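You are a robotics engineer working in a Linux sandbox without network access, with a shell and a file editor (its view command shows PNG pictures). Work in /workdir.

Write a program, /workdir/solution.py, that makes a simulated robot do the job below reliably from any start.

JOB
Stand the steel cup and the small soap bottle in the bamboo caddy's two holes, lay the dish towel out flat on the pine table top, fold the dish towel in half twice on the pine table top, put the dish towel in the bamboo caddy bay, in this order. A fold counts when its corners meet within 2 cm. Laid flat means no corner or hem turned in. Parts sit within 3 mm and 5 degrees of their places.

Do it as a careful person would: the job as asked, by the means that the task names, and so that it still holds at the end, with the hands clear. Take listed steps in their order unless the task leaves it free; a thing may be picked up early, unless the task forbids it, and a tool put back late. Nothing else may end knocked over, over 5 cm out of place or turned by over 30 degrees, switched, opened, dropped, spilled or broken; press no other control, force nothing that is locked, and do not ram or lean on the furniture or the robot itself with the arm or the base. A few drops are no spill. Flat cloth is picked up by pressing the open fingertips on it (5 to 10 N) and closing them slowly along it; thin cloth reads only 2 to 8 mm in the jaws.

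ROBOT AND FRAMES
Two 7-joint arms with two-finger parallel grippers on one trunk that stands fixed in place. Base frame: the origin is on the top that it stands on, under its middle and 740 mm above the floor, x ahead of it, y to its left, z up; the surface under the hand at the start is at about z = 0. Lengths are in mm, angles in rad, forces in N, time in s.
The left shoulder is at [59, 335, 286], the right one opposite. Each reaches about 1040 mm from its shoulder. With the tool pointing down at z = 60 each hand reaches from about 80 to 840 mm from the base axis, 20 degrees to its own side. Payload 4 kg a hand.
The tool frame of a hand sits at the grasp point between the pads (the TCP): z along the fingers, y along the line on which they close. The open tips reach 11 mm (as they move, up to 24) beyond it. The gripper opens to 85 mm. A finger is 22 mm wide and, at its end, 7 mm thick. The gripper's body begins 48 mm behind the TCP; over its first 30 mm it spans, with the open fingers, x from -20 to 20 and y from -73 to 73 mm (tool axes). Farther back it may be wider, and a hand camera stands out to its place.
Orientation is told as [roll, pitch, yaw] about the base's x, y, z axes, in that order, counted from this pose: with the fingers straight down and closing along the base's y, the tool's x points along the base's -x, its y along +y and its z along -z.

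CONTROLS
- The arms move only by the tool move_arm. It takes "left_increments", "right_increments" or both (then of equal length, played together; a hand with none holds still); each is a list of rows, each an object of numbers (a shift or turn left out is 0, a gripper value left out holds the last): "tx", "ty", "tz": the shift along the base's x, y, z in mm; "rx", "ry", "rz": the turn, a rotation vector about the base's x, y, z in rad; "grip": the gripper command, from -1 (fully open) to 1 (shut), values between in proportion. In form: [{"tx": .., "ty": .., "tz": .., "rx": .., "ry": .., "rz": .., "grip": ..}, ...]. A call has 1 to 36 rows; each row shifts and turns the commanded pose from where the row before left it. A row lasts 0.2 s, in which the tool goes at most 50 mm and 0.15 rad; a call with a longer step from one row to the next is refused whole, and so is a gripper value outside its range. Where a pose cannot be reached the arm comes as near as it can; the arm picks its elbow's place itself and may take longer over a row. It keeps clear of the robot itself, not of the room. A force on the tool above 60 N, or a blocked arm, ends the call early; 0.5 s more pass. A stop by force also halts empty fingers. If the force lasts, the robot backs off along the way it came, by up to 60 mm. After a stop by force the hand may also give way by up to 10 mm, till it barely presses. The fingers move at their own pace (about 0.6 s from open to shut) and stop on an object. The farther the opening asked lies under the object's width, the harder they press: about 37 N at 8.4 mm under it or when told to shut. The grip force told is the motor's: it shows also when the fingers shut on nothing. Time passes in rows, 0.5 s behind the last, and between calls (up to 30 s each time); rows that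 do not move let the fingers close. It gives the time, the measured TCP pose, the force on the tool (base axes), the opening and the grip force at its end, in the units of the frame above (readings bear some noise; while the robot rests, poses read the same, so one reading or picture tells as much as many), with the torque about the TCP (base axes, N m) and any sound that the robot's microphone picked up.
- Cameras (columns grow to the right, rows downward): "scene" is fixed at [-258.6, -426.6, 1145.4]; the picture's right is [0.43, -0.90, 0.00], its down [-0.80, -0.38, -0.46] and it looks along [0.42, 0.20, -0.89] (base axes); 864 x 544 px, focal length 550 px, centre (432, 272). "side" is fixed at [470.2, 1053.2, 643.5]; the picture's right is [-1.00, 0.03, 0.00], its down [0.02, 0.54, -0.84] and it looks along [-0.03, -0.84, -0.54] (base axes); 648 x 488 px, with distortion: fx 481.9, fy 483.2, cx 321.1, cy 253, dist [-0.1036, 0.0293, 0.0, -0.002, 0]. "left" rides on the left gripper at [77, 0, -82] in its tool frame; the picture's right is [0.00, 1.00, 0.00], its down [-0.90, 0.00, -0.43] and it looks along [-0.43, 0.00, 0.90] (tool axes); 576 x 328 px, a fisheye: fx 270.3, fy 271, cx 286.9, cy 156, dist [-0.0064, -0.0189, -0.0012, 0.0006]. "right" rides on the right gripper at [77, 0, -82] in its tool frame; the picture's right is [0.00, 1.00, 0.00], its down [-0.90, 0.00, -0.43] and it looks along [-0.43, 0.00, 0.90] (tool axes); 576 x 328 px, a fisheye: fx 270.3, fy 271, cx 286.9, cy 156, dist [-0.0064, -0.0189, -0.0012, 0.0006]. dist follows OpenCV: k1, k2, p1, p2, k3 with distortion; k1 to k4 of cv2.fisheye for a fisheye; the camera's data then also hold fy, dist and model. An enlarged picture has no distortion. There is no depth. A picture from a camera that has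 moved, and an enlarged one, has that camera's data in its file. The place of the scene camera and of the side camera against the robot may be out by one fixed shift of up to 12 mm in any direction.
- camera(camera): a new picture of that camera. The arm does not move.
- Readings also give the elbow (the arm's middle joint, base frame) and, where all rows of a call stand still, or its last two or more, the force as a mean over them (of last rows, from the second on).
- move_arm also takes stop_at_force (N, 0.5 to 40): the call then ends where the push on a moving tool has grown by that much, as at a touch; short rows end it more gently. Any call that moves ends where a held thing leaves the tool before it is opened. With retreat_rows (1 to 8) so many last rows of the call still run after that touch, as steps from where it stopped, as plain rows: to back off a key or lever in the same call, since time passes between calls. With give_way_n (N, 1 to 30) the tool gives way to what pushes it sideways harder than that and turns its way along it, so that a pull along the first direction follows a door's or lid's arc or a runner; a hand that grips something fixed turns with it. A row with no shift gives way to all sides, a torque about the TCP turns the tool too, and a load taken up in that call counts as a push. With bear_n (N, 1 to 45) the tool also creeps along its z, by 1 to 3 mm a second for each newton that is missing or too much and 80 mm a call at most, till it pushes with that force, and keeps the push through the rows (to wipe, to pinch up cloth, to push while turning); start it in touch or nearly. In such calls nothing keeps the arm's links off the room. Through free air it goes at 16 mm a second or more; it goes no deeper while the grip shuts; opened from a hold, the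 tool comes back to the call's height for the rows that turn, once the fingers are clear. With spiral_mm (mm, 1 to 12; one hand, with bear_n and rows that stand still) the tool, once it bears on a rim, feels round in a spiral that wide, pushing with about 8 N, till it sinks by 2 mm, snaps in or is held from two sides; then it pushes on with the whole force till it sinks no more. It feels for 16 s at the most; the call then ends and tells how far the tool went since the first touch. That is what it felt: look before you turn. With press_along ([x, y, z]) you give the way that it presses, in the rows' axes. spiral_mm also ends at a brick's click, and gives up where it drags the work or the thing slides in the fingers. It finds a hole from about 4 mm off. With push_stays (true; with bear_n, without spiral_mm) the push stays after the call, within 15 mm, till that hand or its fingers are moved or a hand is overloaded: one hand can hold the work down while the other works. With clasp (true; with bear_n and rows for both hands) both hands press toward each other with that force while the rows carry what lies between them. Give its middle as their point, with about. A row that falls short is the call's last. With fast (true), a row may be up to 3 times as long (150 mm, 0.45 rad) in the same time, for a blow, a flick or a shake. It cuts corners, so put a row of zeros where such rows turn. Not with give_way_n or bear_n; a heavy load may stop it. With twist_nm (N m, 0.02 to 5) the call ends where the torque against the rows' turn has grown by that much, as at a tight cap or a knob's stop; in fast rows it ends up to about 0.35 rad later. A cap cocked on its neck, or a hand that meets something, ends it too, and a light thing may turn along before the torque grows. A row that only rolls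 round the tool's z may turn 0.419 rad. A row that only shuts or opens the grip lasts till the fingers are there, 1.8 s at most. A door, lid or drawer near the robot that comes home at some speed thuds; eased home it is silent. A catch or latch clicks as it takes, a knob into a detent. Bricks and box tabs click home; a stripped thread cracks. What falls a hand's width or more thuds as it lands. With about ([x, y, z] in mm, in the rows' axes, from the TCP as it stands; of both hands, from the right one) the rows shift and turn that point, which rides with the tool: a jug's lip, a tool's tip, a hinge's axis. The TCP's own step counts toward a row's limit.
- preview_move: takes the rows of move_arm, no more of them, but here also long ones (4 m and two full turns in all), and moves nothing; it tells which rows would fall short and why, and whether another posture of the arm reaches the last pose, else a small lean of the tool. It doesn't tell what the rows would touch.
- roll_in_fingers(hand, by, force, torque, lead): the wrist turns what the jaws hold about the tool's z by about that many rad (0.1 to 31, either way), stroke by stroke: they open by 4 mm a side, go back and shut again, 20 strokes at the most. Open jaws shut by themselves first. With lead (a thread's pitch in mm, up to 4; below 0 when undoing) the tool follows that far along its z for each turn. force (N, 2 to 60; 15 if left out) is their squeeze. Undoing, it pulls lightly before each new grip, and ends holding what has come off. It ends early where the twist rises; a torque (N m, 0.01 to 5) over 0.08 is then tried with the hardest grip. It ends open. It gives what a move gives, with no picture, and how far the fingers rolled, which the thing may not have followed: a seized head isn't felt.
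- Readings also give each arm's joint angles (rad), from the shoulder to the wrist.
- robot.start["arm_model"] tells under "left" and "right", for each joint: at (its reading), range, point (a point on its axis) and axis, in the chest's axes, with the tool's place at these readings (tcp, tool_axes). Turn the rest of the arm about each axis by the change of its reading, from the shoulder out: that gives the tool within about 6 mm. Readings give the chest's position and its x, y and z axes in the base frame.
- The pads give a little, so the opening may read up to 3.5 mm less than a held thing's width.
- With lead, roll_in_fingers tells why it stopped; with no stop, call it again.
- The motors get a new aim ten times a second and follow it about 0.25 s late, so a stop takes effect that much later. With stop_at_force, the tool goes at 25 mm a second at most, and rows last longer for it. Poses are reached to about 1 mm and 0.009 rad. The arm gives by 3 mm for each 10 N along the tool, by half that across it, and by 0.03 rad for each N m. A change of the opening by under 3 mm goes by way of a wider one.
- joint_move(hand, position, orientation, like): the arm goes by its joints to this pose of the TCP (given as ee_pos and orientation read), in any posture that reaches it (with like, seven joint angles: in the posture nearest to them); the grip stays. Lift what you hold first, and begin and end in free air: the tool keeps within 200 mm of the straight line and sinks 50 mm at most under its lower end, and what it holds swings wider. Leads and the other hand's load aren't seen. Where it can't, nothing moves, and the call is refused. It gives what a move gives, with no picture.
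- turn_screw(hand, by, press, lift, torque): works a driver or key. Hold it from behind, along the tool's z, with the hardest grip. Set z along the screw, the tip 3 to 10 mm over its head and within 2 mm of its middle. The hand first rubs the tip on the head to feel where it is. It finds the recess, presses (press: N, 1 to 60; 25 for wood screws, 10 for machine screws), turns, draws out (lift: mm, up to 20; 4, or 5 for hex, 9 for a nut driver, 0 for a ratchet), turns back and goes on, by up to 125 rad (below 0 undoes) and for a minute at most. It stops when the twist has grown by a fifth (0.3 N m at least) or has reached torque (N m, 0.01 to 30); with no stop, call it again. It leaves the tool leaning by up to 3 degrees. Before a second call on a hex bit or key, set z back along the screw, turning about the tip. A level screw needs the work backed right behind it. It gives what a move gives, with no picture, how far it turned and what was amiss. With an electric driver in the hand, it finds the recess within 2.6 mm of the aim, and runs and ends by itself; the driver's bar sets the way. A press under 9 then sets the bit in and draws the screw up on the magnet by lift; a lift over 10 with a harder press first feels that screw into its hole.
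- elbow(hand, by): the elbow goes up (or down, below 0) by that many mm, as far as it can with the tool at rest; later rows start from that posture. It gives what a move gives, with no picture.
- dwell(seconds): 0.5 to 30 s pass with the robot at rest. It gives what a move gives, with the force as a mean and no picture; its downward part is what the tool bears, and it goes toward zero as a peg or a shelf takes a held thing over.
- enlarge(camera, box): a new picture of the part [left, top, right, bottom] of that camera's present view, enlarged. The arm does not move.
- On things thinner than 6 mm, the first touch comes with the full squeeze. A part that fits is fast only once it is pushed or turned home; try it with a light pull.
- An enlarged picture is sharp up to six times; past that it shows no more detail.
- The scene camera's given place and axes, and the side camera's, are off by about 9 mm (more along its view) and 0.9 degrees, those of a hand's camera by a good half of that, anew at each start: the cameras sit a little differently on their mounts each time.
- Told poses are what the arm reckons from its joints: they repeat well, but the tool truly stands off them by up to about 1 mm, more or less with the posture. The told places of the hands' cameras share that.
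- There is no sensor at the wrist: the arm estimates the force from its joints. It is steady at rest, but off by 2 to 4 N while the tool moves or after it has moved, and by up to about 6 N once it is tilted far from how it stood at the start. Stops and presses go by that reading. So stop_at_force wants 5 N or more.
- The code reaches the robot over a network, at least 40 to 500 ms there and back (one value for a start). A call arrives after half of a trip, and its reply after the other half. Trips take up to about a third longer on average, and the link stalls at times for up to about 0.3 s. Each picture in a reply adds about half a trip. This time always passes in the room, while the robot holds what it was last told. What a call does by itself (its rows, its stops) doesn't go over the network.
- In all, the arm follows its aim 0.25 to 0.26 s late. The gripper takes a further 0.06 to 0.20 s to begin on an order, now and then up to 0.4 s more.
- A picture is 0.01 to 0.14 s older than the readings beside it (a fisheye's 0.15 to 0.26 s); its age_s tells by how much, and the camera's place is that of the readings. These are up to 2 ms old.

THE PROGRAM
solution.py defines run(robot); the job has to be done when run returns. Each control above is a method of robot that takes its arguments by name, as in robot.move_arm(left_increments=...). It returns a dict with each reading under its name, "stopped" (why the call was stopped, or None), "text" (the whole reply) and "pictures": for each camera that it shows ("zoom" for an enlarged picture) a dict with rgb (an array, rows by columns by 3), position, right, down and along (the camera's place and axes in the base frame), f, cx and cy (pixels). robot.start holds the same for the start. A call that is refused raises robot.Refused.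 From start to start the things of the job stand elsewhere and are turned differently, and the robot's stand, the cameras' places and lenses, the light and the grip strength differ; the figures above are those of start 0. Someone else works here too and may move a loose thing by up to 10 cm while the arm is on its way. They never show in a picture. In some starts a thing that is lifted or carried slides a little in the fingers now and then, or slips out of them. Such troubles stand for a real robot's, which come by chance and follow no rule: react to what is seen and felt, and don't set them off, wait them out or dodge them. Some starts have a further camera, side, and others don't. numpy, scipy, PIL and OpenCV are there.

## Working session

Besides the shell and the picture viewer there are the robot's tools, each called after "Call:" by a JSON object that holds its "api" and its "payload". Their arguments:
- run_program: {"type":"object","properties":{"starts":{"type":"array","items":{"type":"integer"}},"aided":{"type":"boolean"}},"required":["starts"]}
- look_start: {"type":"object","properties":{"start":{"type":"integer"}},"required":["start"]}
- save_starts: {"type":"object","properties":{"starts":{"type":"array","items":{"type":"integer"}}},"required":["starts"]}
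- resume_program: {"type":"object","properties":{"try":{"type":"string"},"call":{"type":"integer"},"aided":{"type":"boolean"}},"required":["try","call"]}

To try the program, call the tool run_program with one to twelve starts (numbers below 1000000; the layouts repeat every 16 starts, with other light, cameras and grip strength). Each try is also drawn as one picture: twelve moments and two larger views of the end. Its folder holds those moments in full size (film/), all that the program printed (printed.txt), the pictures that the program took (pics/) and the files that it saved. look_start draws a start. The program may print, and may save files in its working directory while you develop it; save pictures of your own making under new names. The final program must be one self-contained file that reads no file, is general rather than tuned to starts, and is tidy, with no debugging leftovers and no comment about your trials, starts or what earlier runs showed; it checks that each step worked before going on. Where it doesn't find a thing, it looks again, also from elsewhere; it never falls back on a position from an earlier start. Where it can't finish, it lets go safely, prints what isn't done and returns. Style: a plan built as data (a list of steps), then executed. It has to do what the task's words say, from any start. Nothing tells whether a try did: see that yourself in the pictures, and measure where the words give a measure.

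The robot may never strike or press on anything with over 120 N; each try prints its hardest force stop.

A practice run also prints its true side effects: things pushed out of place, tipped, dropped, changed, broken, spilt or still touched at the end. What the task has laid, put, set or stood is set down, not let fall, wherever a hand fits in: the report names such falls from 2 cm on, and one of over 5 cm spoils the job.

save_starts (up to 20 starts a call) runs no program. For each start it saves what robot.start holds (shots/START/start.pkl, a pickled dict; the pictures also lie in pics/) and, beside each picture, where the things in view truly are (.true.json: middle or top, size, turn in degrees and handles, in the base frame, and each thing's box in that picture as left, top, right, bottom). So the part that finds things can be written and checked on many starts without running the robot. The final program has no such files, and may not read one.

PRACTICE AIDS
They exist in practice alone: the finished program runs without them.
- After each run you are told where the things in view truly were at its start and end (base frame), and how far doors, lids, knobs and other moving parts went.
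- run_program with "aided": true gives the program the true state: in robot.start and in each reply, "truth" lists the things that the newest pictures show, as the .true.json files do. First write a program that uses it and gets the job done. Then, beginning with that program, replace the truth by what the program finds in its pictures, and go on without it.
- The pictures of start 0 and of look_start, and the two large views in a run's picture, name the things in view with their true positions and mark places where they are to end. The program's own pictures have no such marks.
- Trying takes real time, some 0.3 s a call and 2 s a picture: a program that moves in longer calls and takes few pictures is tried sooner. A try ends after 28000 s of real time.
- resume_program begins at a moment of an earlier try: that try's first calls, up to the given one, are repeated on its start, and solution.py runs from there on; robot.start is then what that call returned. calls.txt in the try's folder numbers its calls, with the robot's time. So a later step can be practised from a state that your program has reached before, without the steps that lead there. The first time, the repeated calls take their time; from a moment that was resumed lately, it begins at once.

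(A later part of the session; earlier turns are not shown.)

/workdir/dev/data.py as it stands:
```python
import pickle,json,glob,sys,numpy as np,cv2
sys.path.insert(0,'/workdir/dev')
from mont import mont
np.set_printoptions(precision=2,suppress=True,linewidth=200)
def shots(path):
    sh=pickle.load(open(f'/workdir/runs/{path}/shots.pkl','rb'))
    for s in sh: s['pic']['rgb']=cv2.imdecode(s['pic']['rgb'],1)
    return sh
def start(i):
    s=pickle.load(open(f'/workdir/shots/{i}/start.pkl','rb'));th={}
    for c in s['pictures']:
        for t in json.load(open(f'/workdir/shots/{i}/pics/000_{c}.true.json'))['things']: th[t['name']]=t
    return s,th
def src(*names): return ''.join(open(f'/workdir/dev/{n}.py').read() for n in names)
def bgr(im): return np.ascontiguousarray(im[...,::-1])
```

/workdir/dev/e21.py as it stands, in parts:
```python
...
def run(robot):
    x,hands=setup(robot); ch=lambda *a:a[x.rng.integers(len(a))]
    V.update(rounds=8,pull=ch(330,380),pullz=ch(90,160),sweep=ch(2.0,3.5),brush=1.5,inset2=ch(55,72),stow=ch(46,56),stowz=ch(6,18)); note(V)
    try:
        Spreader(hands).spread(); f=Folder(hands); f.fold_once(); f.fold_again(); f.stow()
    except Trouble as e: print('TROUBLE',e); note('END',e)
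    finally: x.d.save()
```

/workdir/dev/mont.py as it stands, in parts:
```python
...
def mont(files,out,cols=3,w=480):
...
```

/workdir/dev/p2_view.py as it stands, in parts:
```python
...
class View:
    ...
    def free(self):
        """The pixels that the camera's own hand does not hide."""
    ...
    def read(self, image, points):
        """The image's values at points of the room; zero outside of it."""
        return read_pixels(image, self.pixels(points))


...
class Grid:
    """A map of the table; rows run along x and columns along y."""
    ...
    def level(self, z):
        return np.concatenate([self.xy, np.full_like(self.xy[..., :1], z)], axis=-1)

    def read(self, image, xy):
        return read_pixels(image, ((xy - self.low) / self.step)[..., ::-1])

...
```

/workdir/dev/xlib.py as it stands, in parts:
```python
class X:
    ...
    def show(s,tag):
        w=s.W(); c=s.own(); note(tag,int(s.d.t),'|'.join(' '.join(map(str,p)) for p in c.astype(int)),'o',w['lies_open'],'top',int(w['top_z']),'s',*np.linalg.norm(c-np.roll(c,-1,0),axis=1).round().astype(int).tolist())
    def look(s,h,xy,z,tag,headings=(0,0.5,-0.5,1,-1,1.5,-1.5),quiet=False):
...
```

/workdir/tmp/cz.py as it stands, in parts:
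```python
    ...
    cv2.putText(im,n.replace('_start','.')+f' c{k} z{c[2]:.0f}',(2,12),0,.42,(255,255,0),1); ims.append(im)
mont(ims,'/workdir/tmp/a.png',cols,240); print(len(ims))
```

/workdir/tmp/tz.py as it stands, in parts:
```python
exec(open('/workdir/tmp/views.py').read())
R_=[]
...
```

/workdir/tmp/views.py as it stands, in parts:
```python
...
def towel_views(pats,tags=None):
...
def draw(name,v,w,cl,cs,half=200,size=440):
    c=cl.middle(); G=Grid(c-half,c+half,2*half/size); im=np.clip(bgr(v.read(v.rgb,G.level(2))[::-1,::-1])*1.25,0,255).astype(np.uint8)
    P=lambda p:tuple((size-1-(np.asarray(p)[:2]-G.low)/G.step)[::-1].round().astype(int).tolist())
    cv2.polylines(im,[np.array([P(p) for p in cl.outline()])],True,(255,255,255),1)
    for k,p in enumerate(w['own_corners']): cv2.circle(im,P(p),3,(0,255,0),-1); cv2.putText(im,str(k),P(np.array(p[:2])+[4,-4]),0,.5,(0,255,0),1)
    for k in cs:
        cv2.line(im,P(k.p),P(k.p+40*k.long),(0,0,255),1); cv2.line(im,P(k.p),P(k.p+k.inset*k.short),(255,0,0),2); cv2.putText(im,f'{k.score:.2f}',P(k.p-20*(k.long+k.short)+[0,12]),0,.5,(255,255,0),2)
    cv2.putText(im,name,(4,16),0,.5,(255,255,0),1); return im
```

Call:
{"api": "run_program", "payload": {"starts": [96,97,98,100,101,103,105,107,108,109,110,111], "aided": true}}

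```text
start 96: the program ran to its end; ended at 217 s after 95 calls; force stops 0; side effects: dish towel is still touched; picture: runs/024_start96/film.png
truly, at the start (base frame, mm): steel brush cup middle [531.0, -520.0, 43.0], turned -88.0 degrees; small soap bottle middle [174.0, -535.0, 59.0], turned -99.0 degrees; dish towel middle [457.0, 392.0, 24.0], its own corners [[326.0, 427.0, 3.0], [436.0, 393.0, 2.0], [599.0, 332.0, 15.0], [430.0, 287.0, 1.0]], 24% lying open; pine table top top [348.0, -25.0, 0.0], turned -90.0 degrees; bamboo caddy bay top [444.0, -345.0, 6.0], turned -90.0 degrees; bamboo caddy middle [408.0, -345.0, 20.0], turned -90.0 degrees
truly, at the end (base frame, mm): steel brush cup middle [531.0, -520.0, 43.0], turned -88.0 degrees; small soap bottle middle [174.0, -535.0, 59.0], turned -99.0 degrees; dish towel middle [446.0, -16.0, 1.0], its own corners [[317.0, 201.0, 1.0], [603.0, 176.0, 1.0], [571.0, -237.0, 2.0], [310.0, -190.0, 1.0]], 98% lying open; pine table top top [348.0, -25.0, 0.0], turned -90.0 degrees; bamboo caddy bay top [444.0, -345.0, 6.0], turned -90.0 degrees; bamboo caddy middle [408.0, -345.0, 20.0], turned -90.0 degrees
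TROUBLE the arms would meet

start 97: the program ran to its end; ended at 340 s after 157 calls; force stops 0; side effects: none; picture: runs/024_start97/film.png
truly, at the start (base frame, mm): steel brush cup middle [255.0, -636.0, 43.0], turned -173.0 degrees; small soap bottle middle [391.0, -652.0, 59.0], turned 114.0 degrees; dish towel middle [516.0, 309.0, 19.0], its own corners [[417.0, 399.0, 6.0], [515.0, 321.0, 1.0], [626.0, 209.0, 2.0], [508.0, 268.0, 6.0]], 24% lying open; pine table top top [348.0, -125.0, 0.0], turned -90.0 degrees; bamboo caddy bay top [444.0, -445.0, 6.0], turned -90.0 degrees; bamboo caddy middle [408.0, -445.0, 20.0], turned -90.0 degrees
truly, at the end (base frame, mm): steel brush cup middle [255.0, -636.0, 43.0], turned -173.0 degrees; small soap bottle middle [391.0, -652.0, 59.0], turned 114.0 degrees; dish towel middle [436.0, -20.0, 3.0], its own corners [[322.0, 181.0, 35.0], [595.0, 168.0, 1.0], [541.0, -244.0, 1.0], [356.0, -205.0, 4.0]], 83% lying open; pine table top top [348.0, -125.0, 0.0], turned -90.0 degrees; bamboo caddy bay top [444.0, -445.0, 6.0], turned -90.0 degrees; bamboo caddy middle [408.0, -445.0, 20.0], turned -90.0 degrees
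TROUBLE the towel does not lie flat

start 98: the program ran to its end; ended at 266 s after 112 calls; force stops 0; side effects: none; picture: runs/024_start98/film.png
truly, at the start (base frame, mm): steel brush cup middle [405.0, -625.0, 43.0], turned -160.0 degrees; small soap bottle middle [73.0, -646.0, 59.0], turned 32.0 degrees; dish towel middle [489.0, 345.0, 28.0], its own corners [[371.0, 369.0, 2.0], [468.0, 346.0, 1.0], [609.0, 317.0, 2.0], [500.0, 234.0, 1.0]], 20% lying open; pine table top top [348.0, -125.0, 0.0], turned -90.0 degrees; bamboo caddy bay top [444.0, -445.0, 6.0], turned -90.0 degrees; bamboo caddy middle [408.0, -445.0, 20.0], turned -90.0 degrees
truly, at the end (base frame, mm): steel brush cup middle [405.0, -625.0, 43.0], turned -160.0 degrees; small soap bottle middle [73.0, -646.0, 59.0], turned 32.0 degrees; dish towel middle [479.0, 125.0, 8.0], its own corners [[520.0, 310.0, 8.0], [536.0, 186.0, 1.0], [426.0, -118.0, 14.0], [449.0, 97.0, 1.0]], 46% lying open; pine table top top [348.0, -125.0, 0.0], turned -90.0 degrees; bamboo caddy bay top [444.0, -445.0, 6.0], turned -90.0 degrees; bamboo caddy middle [408.0, -445.0, 20.0], turned -90.0 degrees
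TROUBLE the towel does not lie flat

start 100: the program ran to its end; ended at 355 s after 152 calls; force stops 0; side effects: none; picture: runs/024_start100/film.png
truly, at the start (base frame, mm): steel brush cup middle [207.0, -421.0, 43.0], turned 118.0 degrees; small soap bottle middle [376.0, -436.0, 59.0], turned 106.0 degrees; dish towel middle [361.0, 504.0, 26.0], its own corners [[234.0, 499.0, 4.0], [341.0, 495.0, 1.0], [491.0, 505.0, 13.0], [338.0, 408.0, 1.0]], 24% lying open; pine table top top [298.0, 75.0, 0.0], turned -90.0 degrees; bamboo caddy bay top [394.0, -245.0, 6.0], turned -90.0 degrees; bamboo caddy middle [358.0, -245.0, 20.0], turned -90.0 degrees
truly, at the end (base frame, mm): steel brush cup middle [207.0, -421.0, 43.0], turned 118.0 degrees; small soap bottle middle [376.0, -436.0, 59.0], turned 106.0 degrees; dish towel middle [395.0, -259.0, 19.0], its own corners [[312.0, -268.0, 9.0], [322.0, -193.0, 10.0], [361.0, -190.0, 7.0], [317.0, -191.0, 7.0]], 22% lying open; pine table top top [298.0, 75.0, 0.0], turned -90.0 degrees; bamboo caddy bay top [395.0, -245.0, 6.0], turned -90.0 degrees; bamboo caddy middle [358.0, -245.0, 20.0], turned -90.0 degrees

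start 101: the program ran to its end; ended at 227 s after 103 calls; force stops 0; side effects: none; picture: runs/024_start101/film.png
truly, at the start (base frame, mm): steel brush cup middle [511.0, -624.0, 43.0], turned -83.0 degrees; small soap bottle middle [326.0, -639.0, 59.0], turned 171.0 degrees; dish towel middle [491.0, 305.0, 20.0], its own corners [[368.0, 355.0, 2.0], [486.0, 304.0, 1.0], [605.0, 238.0, 3.0], [468.0, 216.0, 1.0]], 22% lying open; pine table top top [348.0, -125.0, 0.0], turned -90.0 degrees; bamboo caddy bay top [444.0, -445.0, 6.0], turned -90.0 degrees; bamboo caddy middle [408.0, -445.0, 20.0], turned -90.0 degrees
truly, at the end (base frame, mm): steel brush cup middle [511.0, -624.0, 43.0], turned -83.0 degrees; small soap bottle middle [326.0, -639.0, 59.0], turned 171.0 degrees; dish towel middle [434.0, -453.0, 15.0], its own corners [[371.0, -372.0, 7.0], [371.0, -417.0, 43.0], [324.0, -397.0, 7.0], [377.0, -404.0, 7.0]], 27% lying open; pine table top top [348.0, -125.0, 0.0], turned -90.0 degrees; bamboo caddy bay top [445.0, -445.0, 6.0], turned -90.0 degrees; bamboo caddy middle [408.0, -445.0, 20.0], turned -90.0 degrees

start 103: the program ran to its end; ended at 542 s after 222 calls; force stops 0; side effects: none; picture: runs/024_start103/film.png
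truly, at the start (base frame, mm): steel brush cup middle [27.0, -491.0, 43.0], turned 131.0 degrees; small soap bottle middle [339.0, -553.0, 59.0], turned -56.0 degrees; dish towel middle [340.0, 351.0, 18.0], its own corners [[250.0, 429.0, 4.0], [339.0, 354.0, 1.0], [435.0, 242.0, 2.0], [289.0, 250.0, 1.0]], 22% lying open; pine table top top [248.0, -25.0, 0.0], turned -90.0 degrees; bamboo caddy bay top [344.0, -345.0, 6.0], turned -90.0 degrees; bamboo caddy middle [308.0, -345.0, 20.0], turned -90.0 degrees
truly, at the end (base frame, mm): steel brush cup middle [27.0, -491.0, 43.0], turned 131.0 degrees; small soap bottle middle [339.0, -553.0, 59.0], turned -56.0 degrees; dish towel middle [318.0, -28.0, 2.0], its own corners [[265.0, 215.0, 1.0], [486.0, 122.0, 1.0], [392.0, -241.0, 1.0], [110.0, -167.0, 1.0]], 94% lying open; pine table top top [248.0, -25.0, 0.0], turned -90.0 degrees; bamboo caddy bay top [344.0, -345.0, 6.0], turned -90.0 degrees; bamboo caddy middle [308.0, -345.0, 20.0], turned -90.0 degrees
TROUBLE the towel does not lie flat

start 105: the program ran to its end; ended at 435 s after 186 calls; force stops 0; side effects: none; picture: runs/024_start105/film.png
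truly, at the start (base frame, mm): steel brush cup middle [116.0, -709.0, 43.0], turned 132.0 degrees; small soap bottle middle [87.0, -630.0, 59.0], turned -88.0 degrees; dish towel middle [354.0, 263.0, 22.0], its own corners [[267.0, 357.0, 4.0], [348.0, 280.0, 1.0], [461.0, 167.0, 1.0], [325.0, 212.0, 1.0]], 22% lying open; pine table top top [298.0, -175.0, 0.0], turned -90.0 degrees; bamboo caddy bay top [394.0, -495.0, 6.0], turned -90.0 degrees; bamboo caddy middle [358.0, -495.0, 20.0], turned -90.0 degrees
truly, at the end (base frame, mm): steel brush cup middle [116.0, -709.0, 43.0], turned 132.0 degrees; small soap bottle middle [87.0, -630.0, 59.0], turned -88.0 degrees; dish towel middle [379.0, -508.0, 20.0], its own corners [[351.0, -405.0, 7.0], [293.0, -578.0, 7.0], [343.0, -478.0, 9.0], [334.0, -457.0, 12.0]], 24% lying open; pine table top top [298.0, -175.0, 0.0], turned -90.0 degrees; bamboo caddy bay top [395.0, -495.0, 6.0], turned -90.0 degrees; bamboo caddy middle [358.0, -495.0, 20.0], turned -90.0 degrees

start 107: the program ran to its end; ended at 326 s after 139 calls; force stops 0; side effects: dish towel is still touched; picture: runs/024_start107/film.png
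truly, at the start (base frame, mm): steel brush cup middle [53.0, -721.0, 43.0], turned 136.0 degrees; small soap bottle middle [68.0, -603.0, 59.0], turned -151.0 degrees; dish towel middle [374.0, 259.0, 18.0], its own corners [[271.0, 342.0, 3.0], [371.0, 271.0, 2.0], [511.0, 176.0, 1.0], [317.0, 121.0, 1.0]], 29% lying open; pine table top top [298.0, -175.0, 0.0], turned -90.0 degrees; bamboo caddy bay top [394.0, -495.0, 6.0], turned -90.0 degrees; bamboo caddy middle [358.0, -495.0, 20.0], turned -90.0 degrees
truly, at the end (base frame, mm): steel brush cup middle [53.0, -721.0, 43.0], turned 136.0 degrees; small soap bottle middle [68.0, -603.0, 59.0], turned -151.0 degrees; dish towel middle [303.0, 51.0, 4.0], its own corners [[161.0, 211.0, 2.0], [166.0, 217.0, 2.0], [319.0, -171.0, 4.0], [314.0, -149.0, 5.0]], 50% lying open; pine table top top [298.0, -175.0, 0.0], turned -90.0 degrees; bamboo caddy bay top [394.0, -495.0, 6.0], turned -90.0 degrees; bamboo caddy middle [358.0, -495.0, 20.0], turned -90.0 degrees
TROUBLE the left hand fell short of [162. 199.  35.]

start 108: the program ran to its end; ended at 190 s after 81 calls; force stops 0; side effects: none; picture: runs/024_start108/film.png
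truly, at the start (base frame, mm): steel brush cup middle [400.0, -443.0, 43.0], turned -71.0 degrees; small soap bottle middle [196.0, -406.0, 59.0], turned 54.0 degrees; dish towel middle [541.0, 448.0, 26.0], its own corners [[407.0, 469.0, 5.0], [528.0, 453.0, 1.0], [681.0, 418.0, 2.0], [549.0, 363.0, 1.0]], 21% lying open; pine table top top [348.0, 75.0, 0.0], turned -90.0 degrees; bamboo caddy bay top [444.0, -245.0, 6.0], turned -90.0 degrees; bamboo caddy middle [408.0, -245.0, 20.0], turned -90.0 degrees
truly, at the end (base frame, mm): steel brush cup middle [400.0, -443.0, 43.0], turned -71.0 degrees; small soap bottle middle [196.0, -406.0, 59.0], turned 54.0 degrees; dish towel middle [482.0, 180.0, 9.0], its own corners [[431.0, -35.0, 16.0], [507.0, 89.0, 1.0], [449.0, 412.0, 1.0], [598.0, 310.0, 1.0]], 44% lying open; pine table top top [348.0, 75.0, 0.0], turned -90.0 degrees; bamboo caddy bay top [444.0, -245.0, 6.0], turned -90.0 degrees; bamboo caddy middle [408.0, -245.0, 20.0], turned -90.0 degrees
TROUBLE the towel does not lie flat

start 109: the program ran to its end; ended at 215 s after 88 calls; force stops 0; side effects: dish towel is still touched; picture: runs/024_start109/film.png
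truly, at the start (base frame, mm): steel brush cup middle [180.0, -670.0, 43.0], turned 61.0 degrees; small soap bottle middle [11.0, -613.0, 59.0], turned 10.0 degrees; dish towel middle [433.0, 198.0, 19.0], its own corners [[332.0, 275.0, 1.0], [429.0, 205.0, 1.0], [572.0, 125.0, 1.0], [436.0, 136.0, 1.0]], 25% lying open; pine table top top [298.0, -175.0, 0.0], turned -90.0 degrees; bamboo caddy bay top [394.0, -495.0, 6.0], turned -90.0 degrees; bamboo caddy middle [358.0, -495.0, 20.0], turned -90.0 degrees
truly, at the end (base frame, mm): steel brush cup middle [180.0, -670.0, 43.0], turned 61.0 degrees; small soap bottle middle [11.0, -613.0, 59.0], turned 10.0 degrees; dish towel middle [456.0, 23.0, 2.0], its own corners [[550.0, 231.0, 21.0], [303.0, 211.0, 13.0], [340.0, -198.0, 18.0], [625.0, -149.0, 11.0]], 93% lying open; pine table top top [298.0, -175.0, 0.0], turned -90.0 degrees; bamboo caddy bay top [394.0, -495.0, 6.0], turned -90.0 degrees; bamboo caddy middle [358.0, -495.0, 20.0], turned -90.0 degrees
TROUBLE the towel has moved

start 110: the program ran to its end; ended at 358 s after 165 calls; force stops 0; side effects: none; picture: runs/024_start110/film.png
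truly, at the start (base frame, mm): steel brush cup middle [190.0, -455.0, 43.0], turned -100.0 degrees; small soap bottle middle [418.0, -464.0, 59.0], turned -103.0 degrees; dish towel middle [415.0, 440.0, 26.0], its own corners [[283.0, 442.0, 3.0], [406.0, 467.0, 1.0], [548.0, 437.0, 4.0], [418.0, 376.0, 4.0]], 20% lying open; pine table top top [348.0, 25.0, 0.0], turned -90.0 degrees; bamboo caddy bay top [444.0, -295.0, 6.0], turned -90.0 degrees; bamboo caddy middle [408.0, -295.0, 20.0], turned -90.0 degrees
truly, at the end (base frame, mm): steel brush cup middle [190.0, -455.0, 43.0], turned -100.0 degrees; small soap bottle middle [418.0, -464.0, 59.0], turned -103.0 degrees; dish towel middle [499.0, 117.0, 1.0], its own corners [[338.0, 309.0, 5.0], [583.0, 291.0, 1.0], [657.0, -79.0, 11.0], [368.0, -94.0, 7.0]], 99% lying open; pine table top top [348.0, 25.0, 0.0], turned -90.0 degrees; bamboo caddy bay top [444.0, -295.0, 6.0], turned -90.0 degrees; bamboo caddy middle [408.0, -295.0, 20.0], turned -90.0 degrees
TROUBLE the towel does not lie flat

start 111: the program ran to its end; ended at 173 s after 77 calls; force stops 0; side effects: caddy is still touched; picture: runs/024_start111/film.png
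truly, at the start (base frame, mm): steel brush cup middle [182.0, -513.0, 43.0], turned 127.0 degrees; small soap bottle middle [444.0, -543.0, 59.0], turned 71.0 degrees; dish towel middle [414.0, 397.0, 24.0], its own corners [[281.0, 395.0, 4.0], [380.0, 393.0, 1.0], [564.0, 409.0, 1.0], [423.0, 323.0, 1.0]], 21% lying open; pine table top top [348.0, -25.0, 0.0], turned -90.0 degrees; bamboo caddy bay top [444.0, -345.0, 6.0], turned -90.0 degrees; bamboo caddy middle [408.0, -345.0, 20.0], turned -90.0 degrees
truly, at the end (base frame, mm): steel brush cup middle [182.0, -513.0, 43.0], turned 127.0 degrees; small soap bottle middle [444.0, -543.0, 59.0], turned 71.0 degrees; dish towel middle [465.0, -5.0, 1.0], its own corners [[331.0, 211.0, 1.0], [612.0, 193.0, 1.0], [601.0, -219.0, 5.0], [311.0, -198.0, 1.0]], 98% lying open; pine table top top [348.0, -25.0, 0.0], turned -90.0 degrees; bamboo caddy bay top [450.0, -357.0, 6.0], turned -91.0 degrees; bamboo caddy middle [414.0, -357.0, 20.0], turned -91.0 degrees
TROUBLE the arms would meet
```

```bash
cd /workdir; for s in 96 97 98 100 101 103; do echo "#### $s"; cat runs/024_start$s/notes.txt | grep -v '^gap' | sed -E 's/^(== [a-z0-9]+ call [0-9]+ [0-9]+) .* o /\1 o /' | cut -c1-220; done
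```

```text
#### 96
{'rounds': 8, 'pull': 380, 'pullz': 90, 'sweep': 3.5, 'brush': 1.5, 'inset2': 72, 'stow': 56, 'stowz': 18}
== spread1 call 4 10 o 0.24 top 73 s 115 175 175 174
   A0.237 L [173. 179.] W [181. 193.] *c0 b60 s0.00 i0 d(-1,-4,z3)|*c3 b-2 s0.77 i34 d(-2,-3,z1)|*c1 b60 s0.00 i0 d(33,83,z2)|*c2 b20 s0.45 i21 d(36,19,z15) 
pull right [479. -11.]
take right [434. 299.] 1.4 0.25 [-1.  0.]
TROUBLE the towel is not in the fingers
== spread2 call 19 43 o 0.24 top 72 s 115 175 154 206
   A0.235 L [204. 197.] W [162. 160.] *c0 b60 s0.00 i0 d(-2,-3,z3)|*c3 b4 s0.45 i34 d(1,1,z3)|*c1 b6 s0.32 i34 d(24,66,z2)|*c2 b5 s0.10 i21 d(20,3,z15) 
pull right [480.  -9.]
take right [457. 286.] 1.7 0.25 [-1.  1.]
TROUBLE the towel is not in the fingers
== spread3 call 31 68 o 0.24 top 72 s 115 176 144 223
   A0.235 L [220. 196.] W [162. 150.] *c0 b60 s0.00 i0 d(-2,-3,z3)|*c3 b4 s0.41 i34 d(0,3,z6)|*c1 b5 s0.33 i34 d(24,66,z2)|*c2 b1 s0.04 i34 d(19,4,z12) 
pull right [480.  -9.]
take right [468. 276.] 2.0 0.25 [-3.  3.]
== spread4 call 44 96 o 0.57 top 51 s 154 351 190 398
   A0.596 L [401. 391.] W [172. 159.]  c0 b-3 s0.48 i34 d(-2,-7,z1)|*c3 b-13 s0.23 i34 d(12,-26,z1)|*c1 b8 s0.19 i34 d(31,32,z1)|*c2 b0 s0.01 i21 d(8,-4,z1) 
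lay near 0.9
take left [308. 327.] -1.0 0 [-1. -1.]
take right [511.  13.] -0.8 0 None
TROUBLE the towel has moved
== spread5 call 62 136 o 0.58 top 51 s 135 351 191 405
   A0.610 L [399. 393.] W [157. 182.] *c0 b-3 s0.24 i21 d(-3,-5,z3)|*c3 b-6 s0.31 i21 d(-2,-4,z1)|*c1 b10 s0.28 i34 d(35,35,z1)|*c2 b-1 s0.01 i21 d(7,-5,z1) 
lay near 0.9
take left [319. 338.] -1.1 0 [-1. -3.]
take right [488.   7.] -1.0 0 [-12.   0.]
taut 390
== spread6 call 87 191 o 0.99 top 19 s 287 410 267 410
   A0.995 L [411. 410.] W [291. 274.]  c0 b-1 s0.79 i34 d(-6,-1,z1)|*c3 b11 s0.52 i21 d(6,5,z1)| c1 b5 s0.77 i21 d(-2,5,z1)| c2 b3 s0.79 i21 d(2,2,z2) 
brush [ 338. -194.]
TROUBLE the arms would meet
END the arms would meet
#### 97
{'rounds': 8, 'pull': 330, 'pullz': 90, 'sweep': 3.5, 'brush': 1.5, 'inset2': 55, 'stow': 56, 'stowz': 18}
== spread1 call 5 11 o 0.24 top 62 s 125 158 132 160
   A0.237 L [242. 292.] W [ 93. 118.] *c0 b60 s0.00 i0 d(4,-2,z6)|*c3 b12 s0.08 i21 d(98,1,z6)|*c0 b60 s0.00 i0 d(4,95,z6)|*c2 b8 s0.10 i21 d(74,-9,z2) 
pull right [494. -44.]
take right [609. 220.] -0.2 0.3 [ 3. -4.]
== spread2 call 23 48 o 0.31 top 51 s 127 302 245 174
   A0.306 L [297. 330.] W [137. 125.] *c0 b60 s0.00 i0 d(7,2,z11)|*c3 b60 s0.00 i0 d(116,-24,z2)|*c1 b60 s0.00 i0 d(61,35,z1)|*c2 b60 s0.00 i0 d(-17,-10,z11) 
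pull right [ 483. -155.]
take right [496. -38.] -0.1 0 [  0. -13.]
== spread3 call 37 76 o 0.42 top 47 s 93 329 238 219
   A0.412 L [302. 471.] W [ 48. 226.] *c0 b60 s0.00 i0 d(7,54,z8)|*c3 b26 s0.12 i21 d(82,9,z1)|*c0 b37 s0.21 i34 d(54,29,z8)|*c2 b60 s0.00 i0 d(4,12,z29) 
pull left [480. 379.]
take left [500. 257.] 1.0 0 [ 0. -5.]
== spread4 call 51 102 o 0.55 top 46 s 101 342 234 265
   A0.555 L [357. 343.] W [154. 188.] *c0 b60 s0.00 i0 d(14,36,z1)|*c3 b60 s0.00 i0 d(80,-6,z1)|*c1 b60 s0.00 i0 d(22,78,z1)|*c2 b4 s0.41 i21 d(9,-1,z10) 
lay far 0.9
take left [557. 263.] -1.9 0 [ 3. -6.]
take right [534. -53.] 0.9 0 None
TROUBLE the towel has moved
== spread5 call 66 130 o 0.54 top 31 s 91 347 238 262
   A0.537 L [357. 468.] W [ 22. 201.] *c0 b4 s0.17 i21 d(10,52,z3)|*c3 b60 s0.00 i0 d(77,2,z1)|*c0 b12 s0.03 i21 d(45,18,z3)| c2 b6 s0.53 i21 d(8,-4,z3) 
lay far 0.9
take left [492. 390.] -0.7 0 [0. 0.]
take right [557. -35.] 1.1 0 [ 3. -2.]
taut 392
== spread6 call 91 188 o 0.49 top 32 s 222 368 281 372
   A0.474 L [410. 221.] W [237. 272.] *c0 b60 s0.00 i0 d(54,-9,z17)|*c2 b60 s0.00 i0 d(0,-6,z16)|*c1 b16 s0.87 i21 d(23,17,z1)|*c3 b60 s0.00 i0 d(1,-3,z2) 
lay far 0.9
take left [515. 118.] 1.3 0 [-1. -1.]
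take right [573. -54.] -1.7 0 [ 0. -2.]
taut 393
== spread7 call 120 258 o 0.59 top 34 s 270 378 215 397
   A0.572 L [441. 390.] W [292.  43.] *c1 b15 s0.14 i21 d(21,25,z23)|*c3 b60 s0.00 i0 d(-0,42,z1)|*c0 b2 s0.89 i34 d(0,-3,z1)|*c3 b60 s0.00 i0 d(-7,1,z1) 
lay far 0.9
take left [570.  83.] 1.0 0 [2. 0.]
take right [ 358. -211.] 1.1 0 None
TROUBLE the towel has moved
== spread8 call 136 289 o 0.56 top 34 s 241 377 181 363
   A0.546 L [435. 391.] W [271.  50.] *c1 b20 s0.24 i21 d(24,29,z23)|*c3 b60 s0.00 i0 d(1,59,z1)|*c0 b2 s0.60 i21 d(25,-0,z28)|*c3 b60 s0.00 i0 d(4,-10,z1) 
lay far 0.9
take left [556. 106.] 1.1 0 [-1. -3.]
take right [ 383. -212.] 1.1 0 [14. -1.]
taut 390
END the towel does not lie flat
#### 98
{'rounds': 8, 'pull': 380, 'pullz': 160, 'sweep': 3.5, 'brush': 1.5, 'inset2': 55, 'stow': 46, 'stowz': 6}
== spread1 call 5 9 o 0.2 top 83 s 100 144 137 187
   A0.190 L [197. 143.] W [159. 120.] *c0 b60 s0.00 i0 d(-1,-2,z2)|*c3 b-0 s0.57 i21 d(10,-14,z1)|*c1 b60 s0.00 i0 d(31,90,z1)|*c2 b60 s0.00 i0 d(7,-7,z2) 
pull right [486. -54.]
take right [594. 318.] 0.2 0.55 [0. 0.]
== spread2 call 17 46 o 0.34 top 54 s 47 285 83 252
   A0.312 L [378. 388.] W [106.  46.] *c0 b0 s0.05 i21 d(11,41,z10)|*c2 b60 s0.00 i0 d(43,37,z18)|*c1 b17 s0.02 i34 d(25,35,z1)|*c2 b18 s0.25 i21 d(74,51,z18) 
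pull right [ 478. -271.]
take right [ 502. -105.] -0.0 0 [-4.  1.]
== spread3 call 31 86 o 0.43 top 39 s 96 293 93 275
   A0.428 L [384. 361.] W [163.  48.] *c0 b-8 s0.22 i21 d(1,45,z4)|*c2 b60 s0.00 i0 d(40,46,z10)|*c1 b4 s0.43 i34 d(22,21,z1)|*c2 b60 s0.00 i0 d(39,2,z10) 
pull left [478. 315.]
take left [406. 114.] -0.0 0 [-3. -2.]
== spread4 call 46 117 o 0.36 top 44 s 120 263 89 303
   A0.351 L [401. 288.] W [199.  44.] *c0 b60 s0.00 i0 d(-0,54,z20)|*c2 b60 s0.00 i0 d(23,56,z8)|*c1 b0 s0.69 i34 d(9,56,z1)|*c2 b60 s0.00 i0 d(19,-13,z8) 
pull right [ 479. -257.]
take right [434. -80.] -0.0 0 [-3.  0.]
== spread5 call 59 146 o 0.45 top 32 s 84 335 196 234
   A0.443 L [441. 339.] W [172.  48.] *c0 b60 s0.00 i0 d(21,51,z17)|*c2 b60 s0.00 i0 d(1,42,z14)|*c1 b-0 s0.49 i21 d(-0,56,z2)|*c2 b60 s0.00 i0 d(3,6,z14) 
pull left [478. 300.]
take left [438. 136.] 1.1 0 [-3. -5.]
== spread6 call 72 178 o 0.46 top 31 s 113 316 185 243
   A0.452 L [427. 329.] W [180.  58.] *c0 b60 s0.00 i0 d(24,27,z5)|*c2 b60 s0.00 i0 d(-14,53,z10)|*c1 b-0 s0.36 i34 d(6,54,z1)|*c2 b60 s0.00 i0 d(-2,4,z10) 
lay far 0.9
take left [570. 141.] -2.5 0 [0. 0.]
take right [ 423. -122.] 1.0 0 None
TROUBLE the towel has moved
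== spread7 call 87 209 o 0.46 top 32 s 101 319 180 246
   A0.448 L [460. 369.] W [164.  48.] *c0 b60 s0.00 i0 d(26,28,z7)|*c2 b18 s0.04 i34 d(-3,48,z12)|*c1 b60 s0.00 i0 d(24,59,z1)|*c2 b32 s0.63 i34 d(38,25,z12) 
pull right [ 485. -282.]
take right [ 447. -121.] 1.0 0 [-3.  0.]
== spread8 call 101 240 o 0.43 top 37 s 98 326 205 198
   A0.429 L [427. 383.] W [182.   5.] *c0 b2 s0.21 i34 d(13,35,z6)|*c2 b-17 s0.29 i21 d(12,-33,z20)|*c1 b53 s0.35 i34 d(78,90,z1)|*c2 b60 s0.00 i0 d(-14,39,z20) 
pull left [481. 317.]
take left [424. 130.] 0.0 0 [-6.  2.]
END the towel does not lie flat
#### 100
{'rounds': 8, 'pull': 380, 'pullz': 160, 'sweep': 2.0, 'brush': 1.5, 'inset2': 55, 'stow': 46, 'stowz': 6}
== spread1 call 7 15 o 0.24 top 82 s 107 151 182 138
   A0.221 L [135. 212.] W [141. 186.] *c0 b60 s0.00 i0 d(-4,-1,z4)|*c3 b60 s0.00 i0 d(1,1,z1)|*c1 b0 s0.39 i34 d(29,64,z1)|*c2 b14 s0.43 i21 d(63,3,z13) 
pull right [444. 111.]
take right [336. 420.] 1.7 0.5 [0. 3.]
== spread2 call 20 43 o 0.63 top 45 s 179 265 267 395
   A0.624 L [397. 341.] W [178. 200.] *c0 b-4 s0.34 i34 d(-2,-5,z1)| c3 b4 s0.54 i21 d(4,4,z2)|*c1 b60 s0.00 i0 d(8,5,z1)|*c2 b60 s0.00 i0 d(67,-55,z7) 
lay near 0.9
take left [231. 403.] -0.9 -0.5 [0. 4.]
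take right [433.  94.] 2.3 -0.25 [-4.  0.]
taut 389
== spread3 call 49 109 o 0.98 top 20 s 253 397 289 407
   A0.992 L [413. 413.] W [264. 293.] *c0 b-6 s0.48 i21 d(4,-7,z1)| c3 b5 s0.82 i34 d(3,1,z1)|*c1 b14 s0.83 i21 d(14,17,z1)| c2 b2 s0.85 i21 d(2,3,z3) 
brush [352. 322.]
brush [615. 320.]
== spread4 call 68 150 o 0.99 top 9 s 279 400 291 409
   A1.007 L [408. 415.] W [294. 293.]  c0 b2 s0.83 i34 d(-2,3,z1)| c3 b3 s0.78 i34 d(2,2,z1)|*c1 b15 s0.81 i21 d(14,12,z1)| c2 b0 s0.81 i21 d(1,-0,z2) 
lay far 0.6
take left [633. 312.] -1.2 0.3 [3. 4.]
take right [631. -60.] -1.3 0.3 [0. 1.]
taut 382
== spread5 call 96 224 o 0.99 top 19 s 283 404 289 416
   A1.014 L [408. 412.] W [295. 298.]  c1 b5 s0.84 i21 d(1,10,z19)| c2 b1 s0.85 i21 d(3,1,z14)| c0 b2 s0.86 i34 d(-3,3,z5)| c3 b1 s0.82 i34 d(0,9,z11) 
take left [587. 325.] 1.6 0 [0. 3.]
take right [590. -59.] -1.6 0 [-2.  9.]
== fold1 call 122 277 o 0.51 top 27 s 67 415 19 396
   A0.518 L [421. 423.] W [128. 151.]  c1 b4 s0.58 i21 d(4,3,z17)| c2 b2 s0.01 i21 d(2,-2,z6)| c0 b-0 s0.18 i34 d(11,65,z27)| c3 b-5 s0.65 i34 d(4,137,z3) PAIRS 67 19 ALL 415
take right [297. 349.] 0.2 0 [0. 4.]
== fold2 call 136 316 o 0.27 top 45 s 62 89 19 67
   A0.275 L [232. 191.] W [158. 151.]  c1 b9 s0.68 i21 d(160,84,z8)| c2 b2 s0.02 i21 d(2,-1,z6)| c1 b-7 s0.24 i21 d(114,67,z8)| c0 b-4 s0.39 i34 d(13,69,z4) PAIRS 62 19 ALL 89
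take right [344. 146.] 0.2 0 [-14.  -3.]
hang 340 333 -276 66|305 -207 86|330 -192 18|306 -199 47 o 0.09 top 255 s 77 74 38 84
== stow call 152 354 o 0.22 top 50 s 76 39 44 77
   A0.229 L [225. 186.] W [156. 115.]  c0 b47 s0.46 i34 d(43,78,z9)| c0 b5 s0.34 i21 d(180,63,z9)| c3 b5 s0.05 i21 d(6,9,z7)| c2 b-9 s0.00 i34 d(130,-32,z7) PAIRS 76 44 ALL 92
#### 101
{'rounds': 8, 'pull': 380, 'pullz': 90, 'sweep': 2.0, 'brush': 1.5, 'inset2': 55, 'stow': 56, 'stowz': 6}
== spread1 call 5 8 o 0.22 top 67 s 129 136 139 171
   A0.210 L [175. 246.] W [ 78. 158.] *c0 b6 s0.13 i34 d(4,5,z2)|*c3 b60 s0.00 i0 d(0,-1,z1)|*c0 b-32 s0.19 i34 d(-69,24,z2)|*c2 b0 s0.03 i34 d(42,20,z3) 
pull right [485. -91.]
take right [469. 229.] -1.6 0 [0. 0.]
== spread2 call 22 46 o 0.63 top 43 s 176 306 187 413
   A0.647 L [413. 340.] W [189. 183.]  c0 b0 s0.52 i34 d(-1,-1,z1)| c3 b1 s0.74 i21 d(1,-1,z1)|*c1 b0 s0.07 i34 d(-9,15,z1)|*c2 b5 s0.09 i34 d(41,2,z2) 
lay near 0.9
take left [319. 254.] -1.3 0 [2. 1.]
take right [ 463. -103.] -1.0 0 [-6.  1.]
taut 391
== spread3 call 47 97 o 0.99 top 14 s 286 410 287 412
   A1.014 L [417. 410.] W [290. 280.]  c0 b2 s0.72 i34 d(1,-3,z1)| c3 b4 s0.60 i21 d(4,-1,z1)| c1 b6 s0.76 i21 d(2,7,z1)| c2 b-3 s0.70 i21 d(-2,-6,z2) 
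take left [626. 190.] 1.6 0 [-2. -1.]
take right [ 619. -192.] -1.6 0 [14. 14.]
== fold1 call 71 151 o 0.52 top 18 s 27 387 19 409
   A0.520 L [410. 420.] W [145. 145.]  c0 b2 s0.79 i34 d(0,1,z1)| c3 b1 s0.85 i34 d(0,0,z1)| c1 b0 s0.00 i34 d(12,128,z18)| c2 b-2 s0.00 i34 d(6,133,z12) PAIRS 27 19 ALL 409
take right [357. 218.] 0.1 0.25 [0. 0.]
== fold2 call 87 187 o 0.27 top 51 s 40 33 13 39
   A0.272 L [225. 196.] W [153. 143.]  c0 b5 s0.50 i34 d(186,39,z10)| c3 b-1 s0.65 i34 d(1,-4,z1)| c0 b-5 s0.05 i34 d(157,113,z10)| c1 b-2 s0.01 i21 d(10,125,z34) PAIRS 40 13 ALL 41
take right [391.  -3.] 0.2 0 [-3. -3.]
hang 214 345 -394 87|345 -422 38|360 -392 31|380 -410 7 o 0.08 top 253 s 56 34 36 89
== stow call 103 226 o 0.27 top 64 s 58 62 53 33
   A0.284 L [194. 215.] W [142. 134.]  c1 b11 s0.03 i21 d(31,127,z43)| c1 b-11 s0.23 i34 d(120,67,z43)| c2 b-14 s0.20 i34 d(-6,-9,z7)| c3 b4 s0.61 i34 d(168,43,z7) PAIRS 58 53 ALL 62
#### 103
{'rounds': 8, 'pull': 380, 'pullz': 90, 'sweep': 3.5, 'brush': 1.5, 'inset2': 72, 'stow': 46, 'stowz': 6}
== spread1 call 6 9 o 0.22 top 62 s 116 148 146 183
   A0.222 L [195. 249.] W [111. 123.] *c0 b60 s0.00 i0 d(-0,3,z4)|*c3 b-9 s0.25 i21 d(10,-19,z1)|*c1 b-3 s0.10 i34 d(77,93,z1)|*c2 b12 s0.18 i21 d(30,-1,z2) 
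pull right [404. -41.]
take right [289. 264.] -1.8 0 [ 3. -1.]
== spread2 call 24 51 o 0.56 top 46 s 152 331 165 412
   A0.567 L [406. 383.] W [190. 158.]  c0 b-5 s0.41 i34 d(-1,-3,z1)|*c3 b3 s0.26 i21 d(-5,-0,z1)|*c1 b17 s0.16 i34 d(42,43,z1)|*c2 b-6 s0.27 i34 d(20,-4,z1) 
lay near 0.9
take left [203. 285.] -1.0 -0.5 [0. 0.]
take right [384. -47.] 2.5 -0.3 [-6. -5.]
TROUBLE the arms have no room to go on
== spread3 call 57 123 o 0.55 top 46 s 129 330 163 408
   A0.557 L [389. 369.] W [166. 163.] *c0 b-7 s0.27 i34 d(-10,5,z1)|*c3 b2 s0.44 i21 d(-10,7,z1)|*c1 b8 s0.35 i34 d(28,33,z1)|*c2 b-5 s0.30 i34 d(20,-4,z1) 
lay near 0.9
take left [218. 292.] -0.9 -0.5 [3. 2.]
take right [368. -36.] 2.3 -0.3 [-9. -5.]
taut 379
== spread4 call 91 201 o 0.98 top 18 s 270 393 274 406
   A0.987 L [413. 406.] W [284. 254.]  c0 b0 s0.69 i21 d(3,-1,z1)|*c3 b-8 s0.29 i21 d(7,-10,z1)|*c1 b17 s0.87 i21 d(17,16,z1)| c2 b-4 s0.87 i21 d(-3,-10,z6) 
brush [ 306. -193.]
brush [568. 212.]
== spread5 call 125 286 o 0.94 top 31 s 271 343 276 404
   A0.949 L [401. 364.] W [287. 277.]  c0 b0 s0.73 i34 d(1,0,z1)|*c3 b2 s0.54 i34 d(-4,3,z1)|*c1 b17 s0.84 i21 d(16,17,z1)|*c2 b-3 s0.62 i21 d(6,-2,z1) 
lay far 0.0
take left [513.  57.] -2.0 0 [5. 0.]
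take right [ 382. -233.] 1.4 -0.5 None
TROUBLE the towel has moved
== spread6 call 153 362 o 0.94 top 32 s 263 351 277 408
   A0.947 L [409. 358.] W [265. 283.]  c0 b-0 s0.80 i34 d(2,-1,z1)| c3 b2 s0.59 i21 d(-2,2,z1)|*c1 b-2 s0.08 i21 d(9,3,z1)|*c2 b-7 s0.57 i34 d(-2,4,z1) 
lay far 0.3
take left [504.  82.] -2.0 -0.25 [6. 0.]
take right [ 388. -227.] 1.4 -0.25 [  0. -14.]
TROUBLE the right arm would touch something near [ 371. -233.   41.]
== spread7 call 179 431 o 0.94 top 30 s 251 359 280 410
   A0.952 L [411. 356.] W [259. 288.]  c0 b-1 s0.73 i34 d(1,-1,z1)| c3 b2 s0.60 i34 d(-0,4,z1)|*c1 b-2 s0.07 i21 d(-2,8,z1)|*c2 b-7 s0.68 i34 d(-2,4,z1) 
lay far 0.3
take left [498.  83.] -2.1 -0.25 [3. 0.]
take right [ 390. -227.] 1.5 -0.25 [  6. -13.]
TROUBLE the right arm would touch something near [ 379. -233.   41.]
== spread8 call 204 495 o 0.95 top 34 s 249 367 287 412
   A0.962 L [416. 364.] W [253. 295.]  c0 b-0 s0.72 i34 d(3,-1,z1)| c3 b3 s0.87 i34 d(2,4,z1)|*c1 b-8 s0.03 i21 d(-7,6,z1)|*c2 b-6 s0.60 i21 d(3,3,z1) 
lay far 0.3
take left [494.  89.] -2.1 -0.25 [3. 0.]
take right [ 393. -232.] 1.4 -0.25 [ 4. -6.]
TROUBLE the right arm would touch something near [ 380. -230.   41.]
END the towel does not lie flat
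```

```bash
cd /workdir; cat > tmp/ov.py <<'E'
exec(open('/workdir/tmp/views.py').read())
# ov.py cols size half run[:tags] : rectified survey pictures round the true centre, with true corners
cols,size,half=map(int,sys.argv[1:4]); ims=[]
for a in sys.argv[4:]:
    r,_,tags=a.partition(':'); r=r.replace('.','_start'); sh=shots(r); vs={int(n.split()[1]):(v,w) for n,v,w in towel_views([r])}
    last=None
    for k,s in enumerate(sh):
        t=s['tag']; ok=(t in tags.split(',') or str(k) in tags.split(',') or t.replace('spread','s') in tags.split(',')) if tags else t[:4] in('spre','fold','stow')
        if not ok or k not in vs: continue
        v,w=vs[k]; c=np.array(w['own_corners']); mid=(np.minimum(c[:,:2].min(0),w['centre'][:2])+np.maximum(c[:,:2].max(0),w['centre'][:2]))/2 if w['lies_open']>.4 else np.array(w['centre'][:2]); G=Grid(mid-half,mid+half,2*half/size)
        acc=np.zeros(G.xy.shape[:2]+(3,),np.float32); wt=np.zeros(G.xy.shape[:2]+(1,),np.float32)
        for j in range(k,k-3,-1):
            if j not in vs or np.abs(np.array(vs[j][1]['own_corners'])-c).max()>2 or vs[j][0].position[2]<250: break
            u=vs[j][0]; f=(u.read(u.free(),G.level(2))[...,None]>.99)*(wt==0); acc+=f*u.read(u.rgb,G.level(2)); wt+=f
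        if not wt.any(): acc=v.read(v.rgb,G.level(2))
        im=np.clip(bgr(acc[::-1,::-1])*1.2,0,255).astype(np.uint8)[:size,:size].copy()
        P=lambda p:tuple((size-1-(np.asarray(p)[:2]-G.low)/G.step)[::-1].round().astype(int).tolist())
        for i,p in enumerate(c): cv2.circle(im,P(p),2,(255,0,0),-1); cv2.putText(im,str(i),P(p[:2]+[4,-4]),0,.5,(255,0,0),1)
        cv2.putText(im,f"{r.replace('_start','.')} {k} {t} {w['lies_open']}",(4,14),0,.45,(255,255,0),1); ims.append(im)
mont(ims,'/workdir/tmp/a.png',cols,size); print(len(ims))
E
python3 tmp/ov.py 6 300 250 024.97:s1,s2,s3,s4,s6,s7 024.98:s1,s2,s3,s4,s5,s6 024.100 024.101
```

```text
26
```

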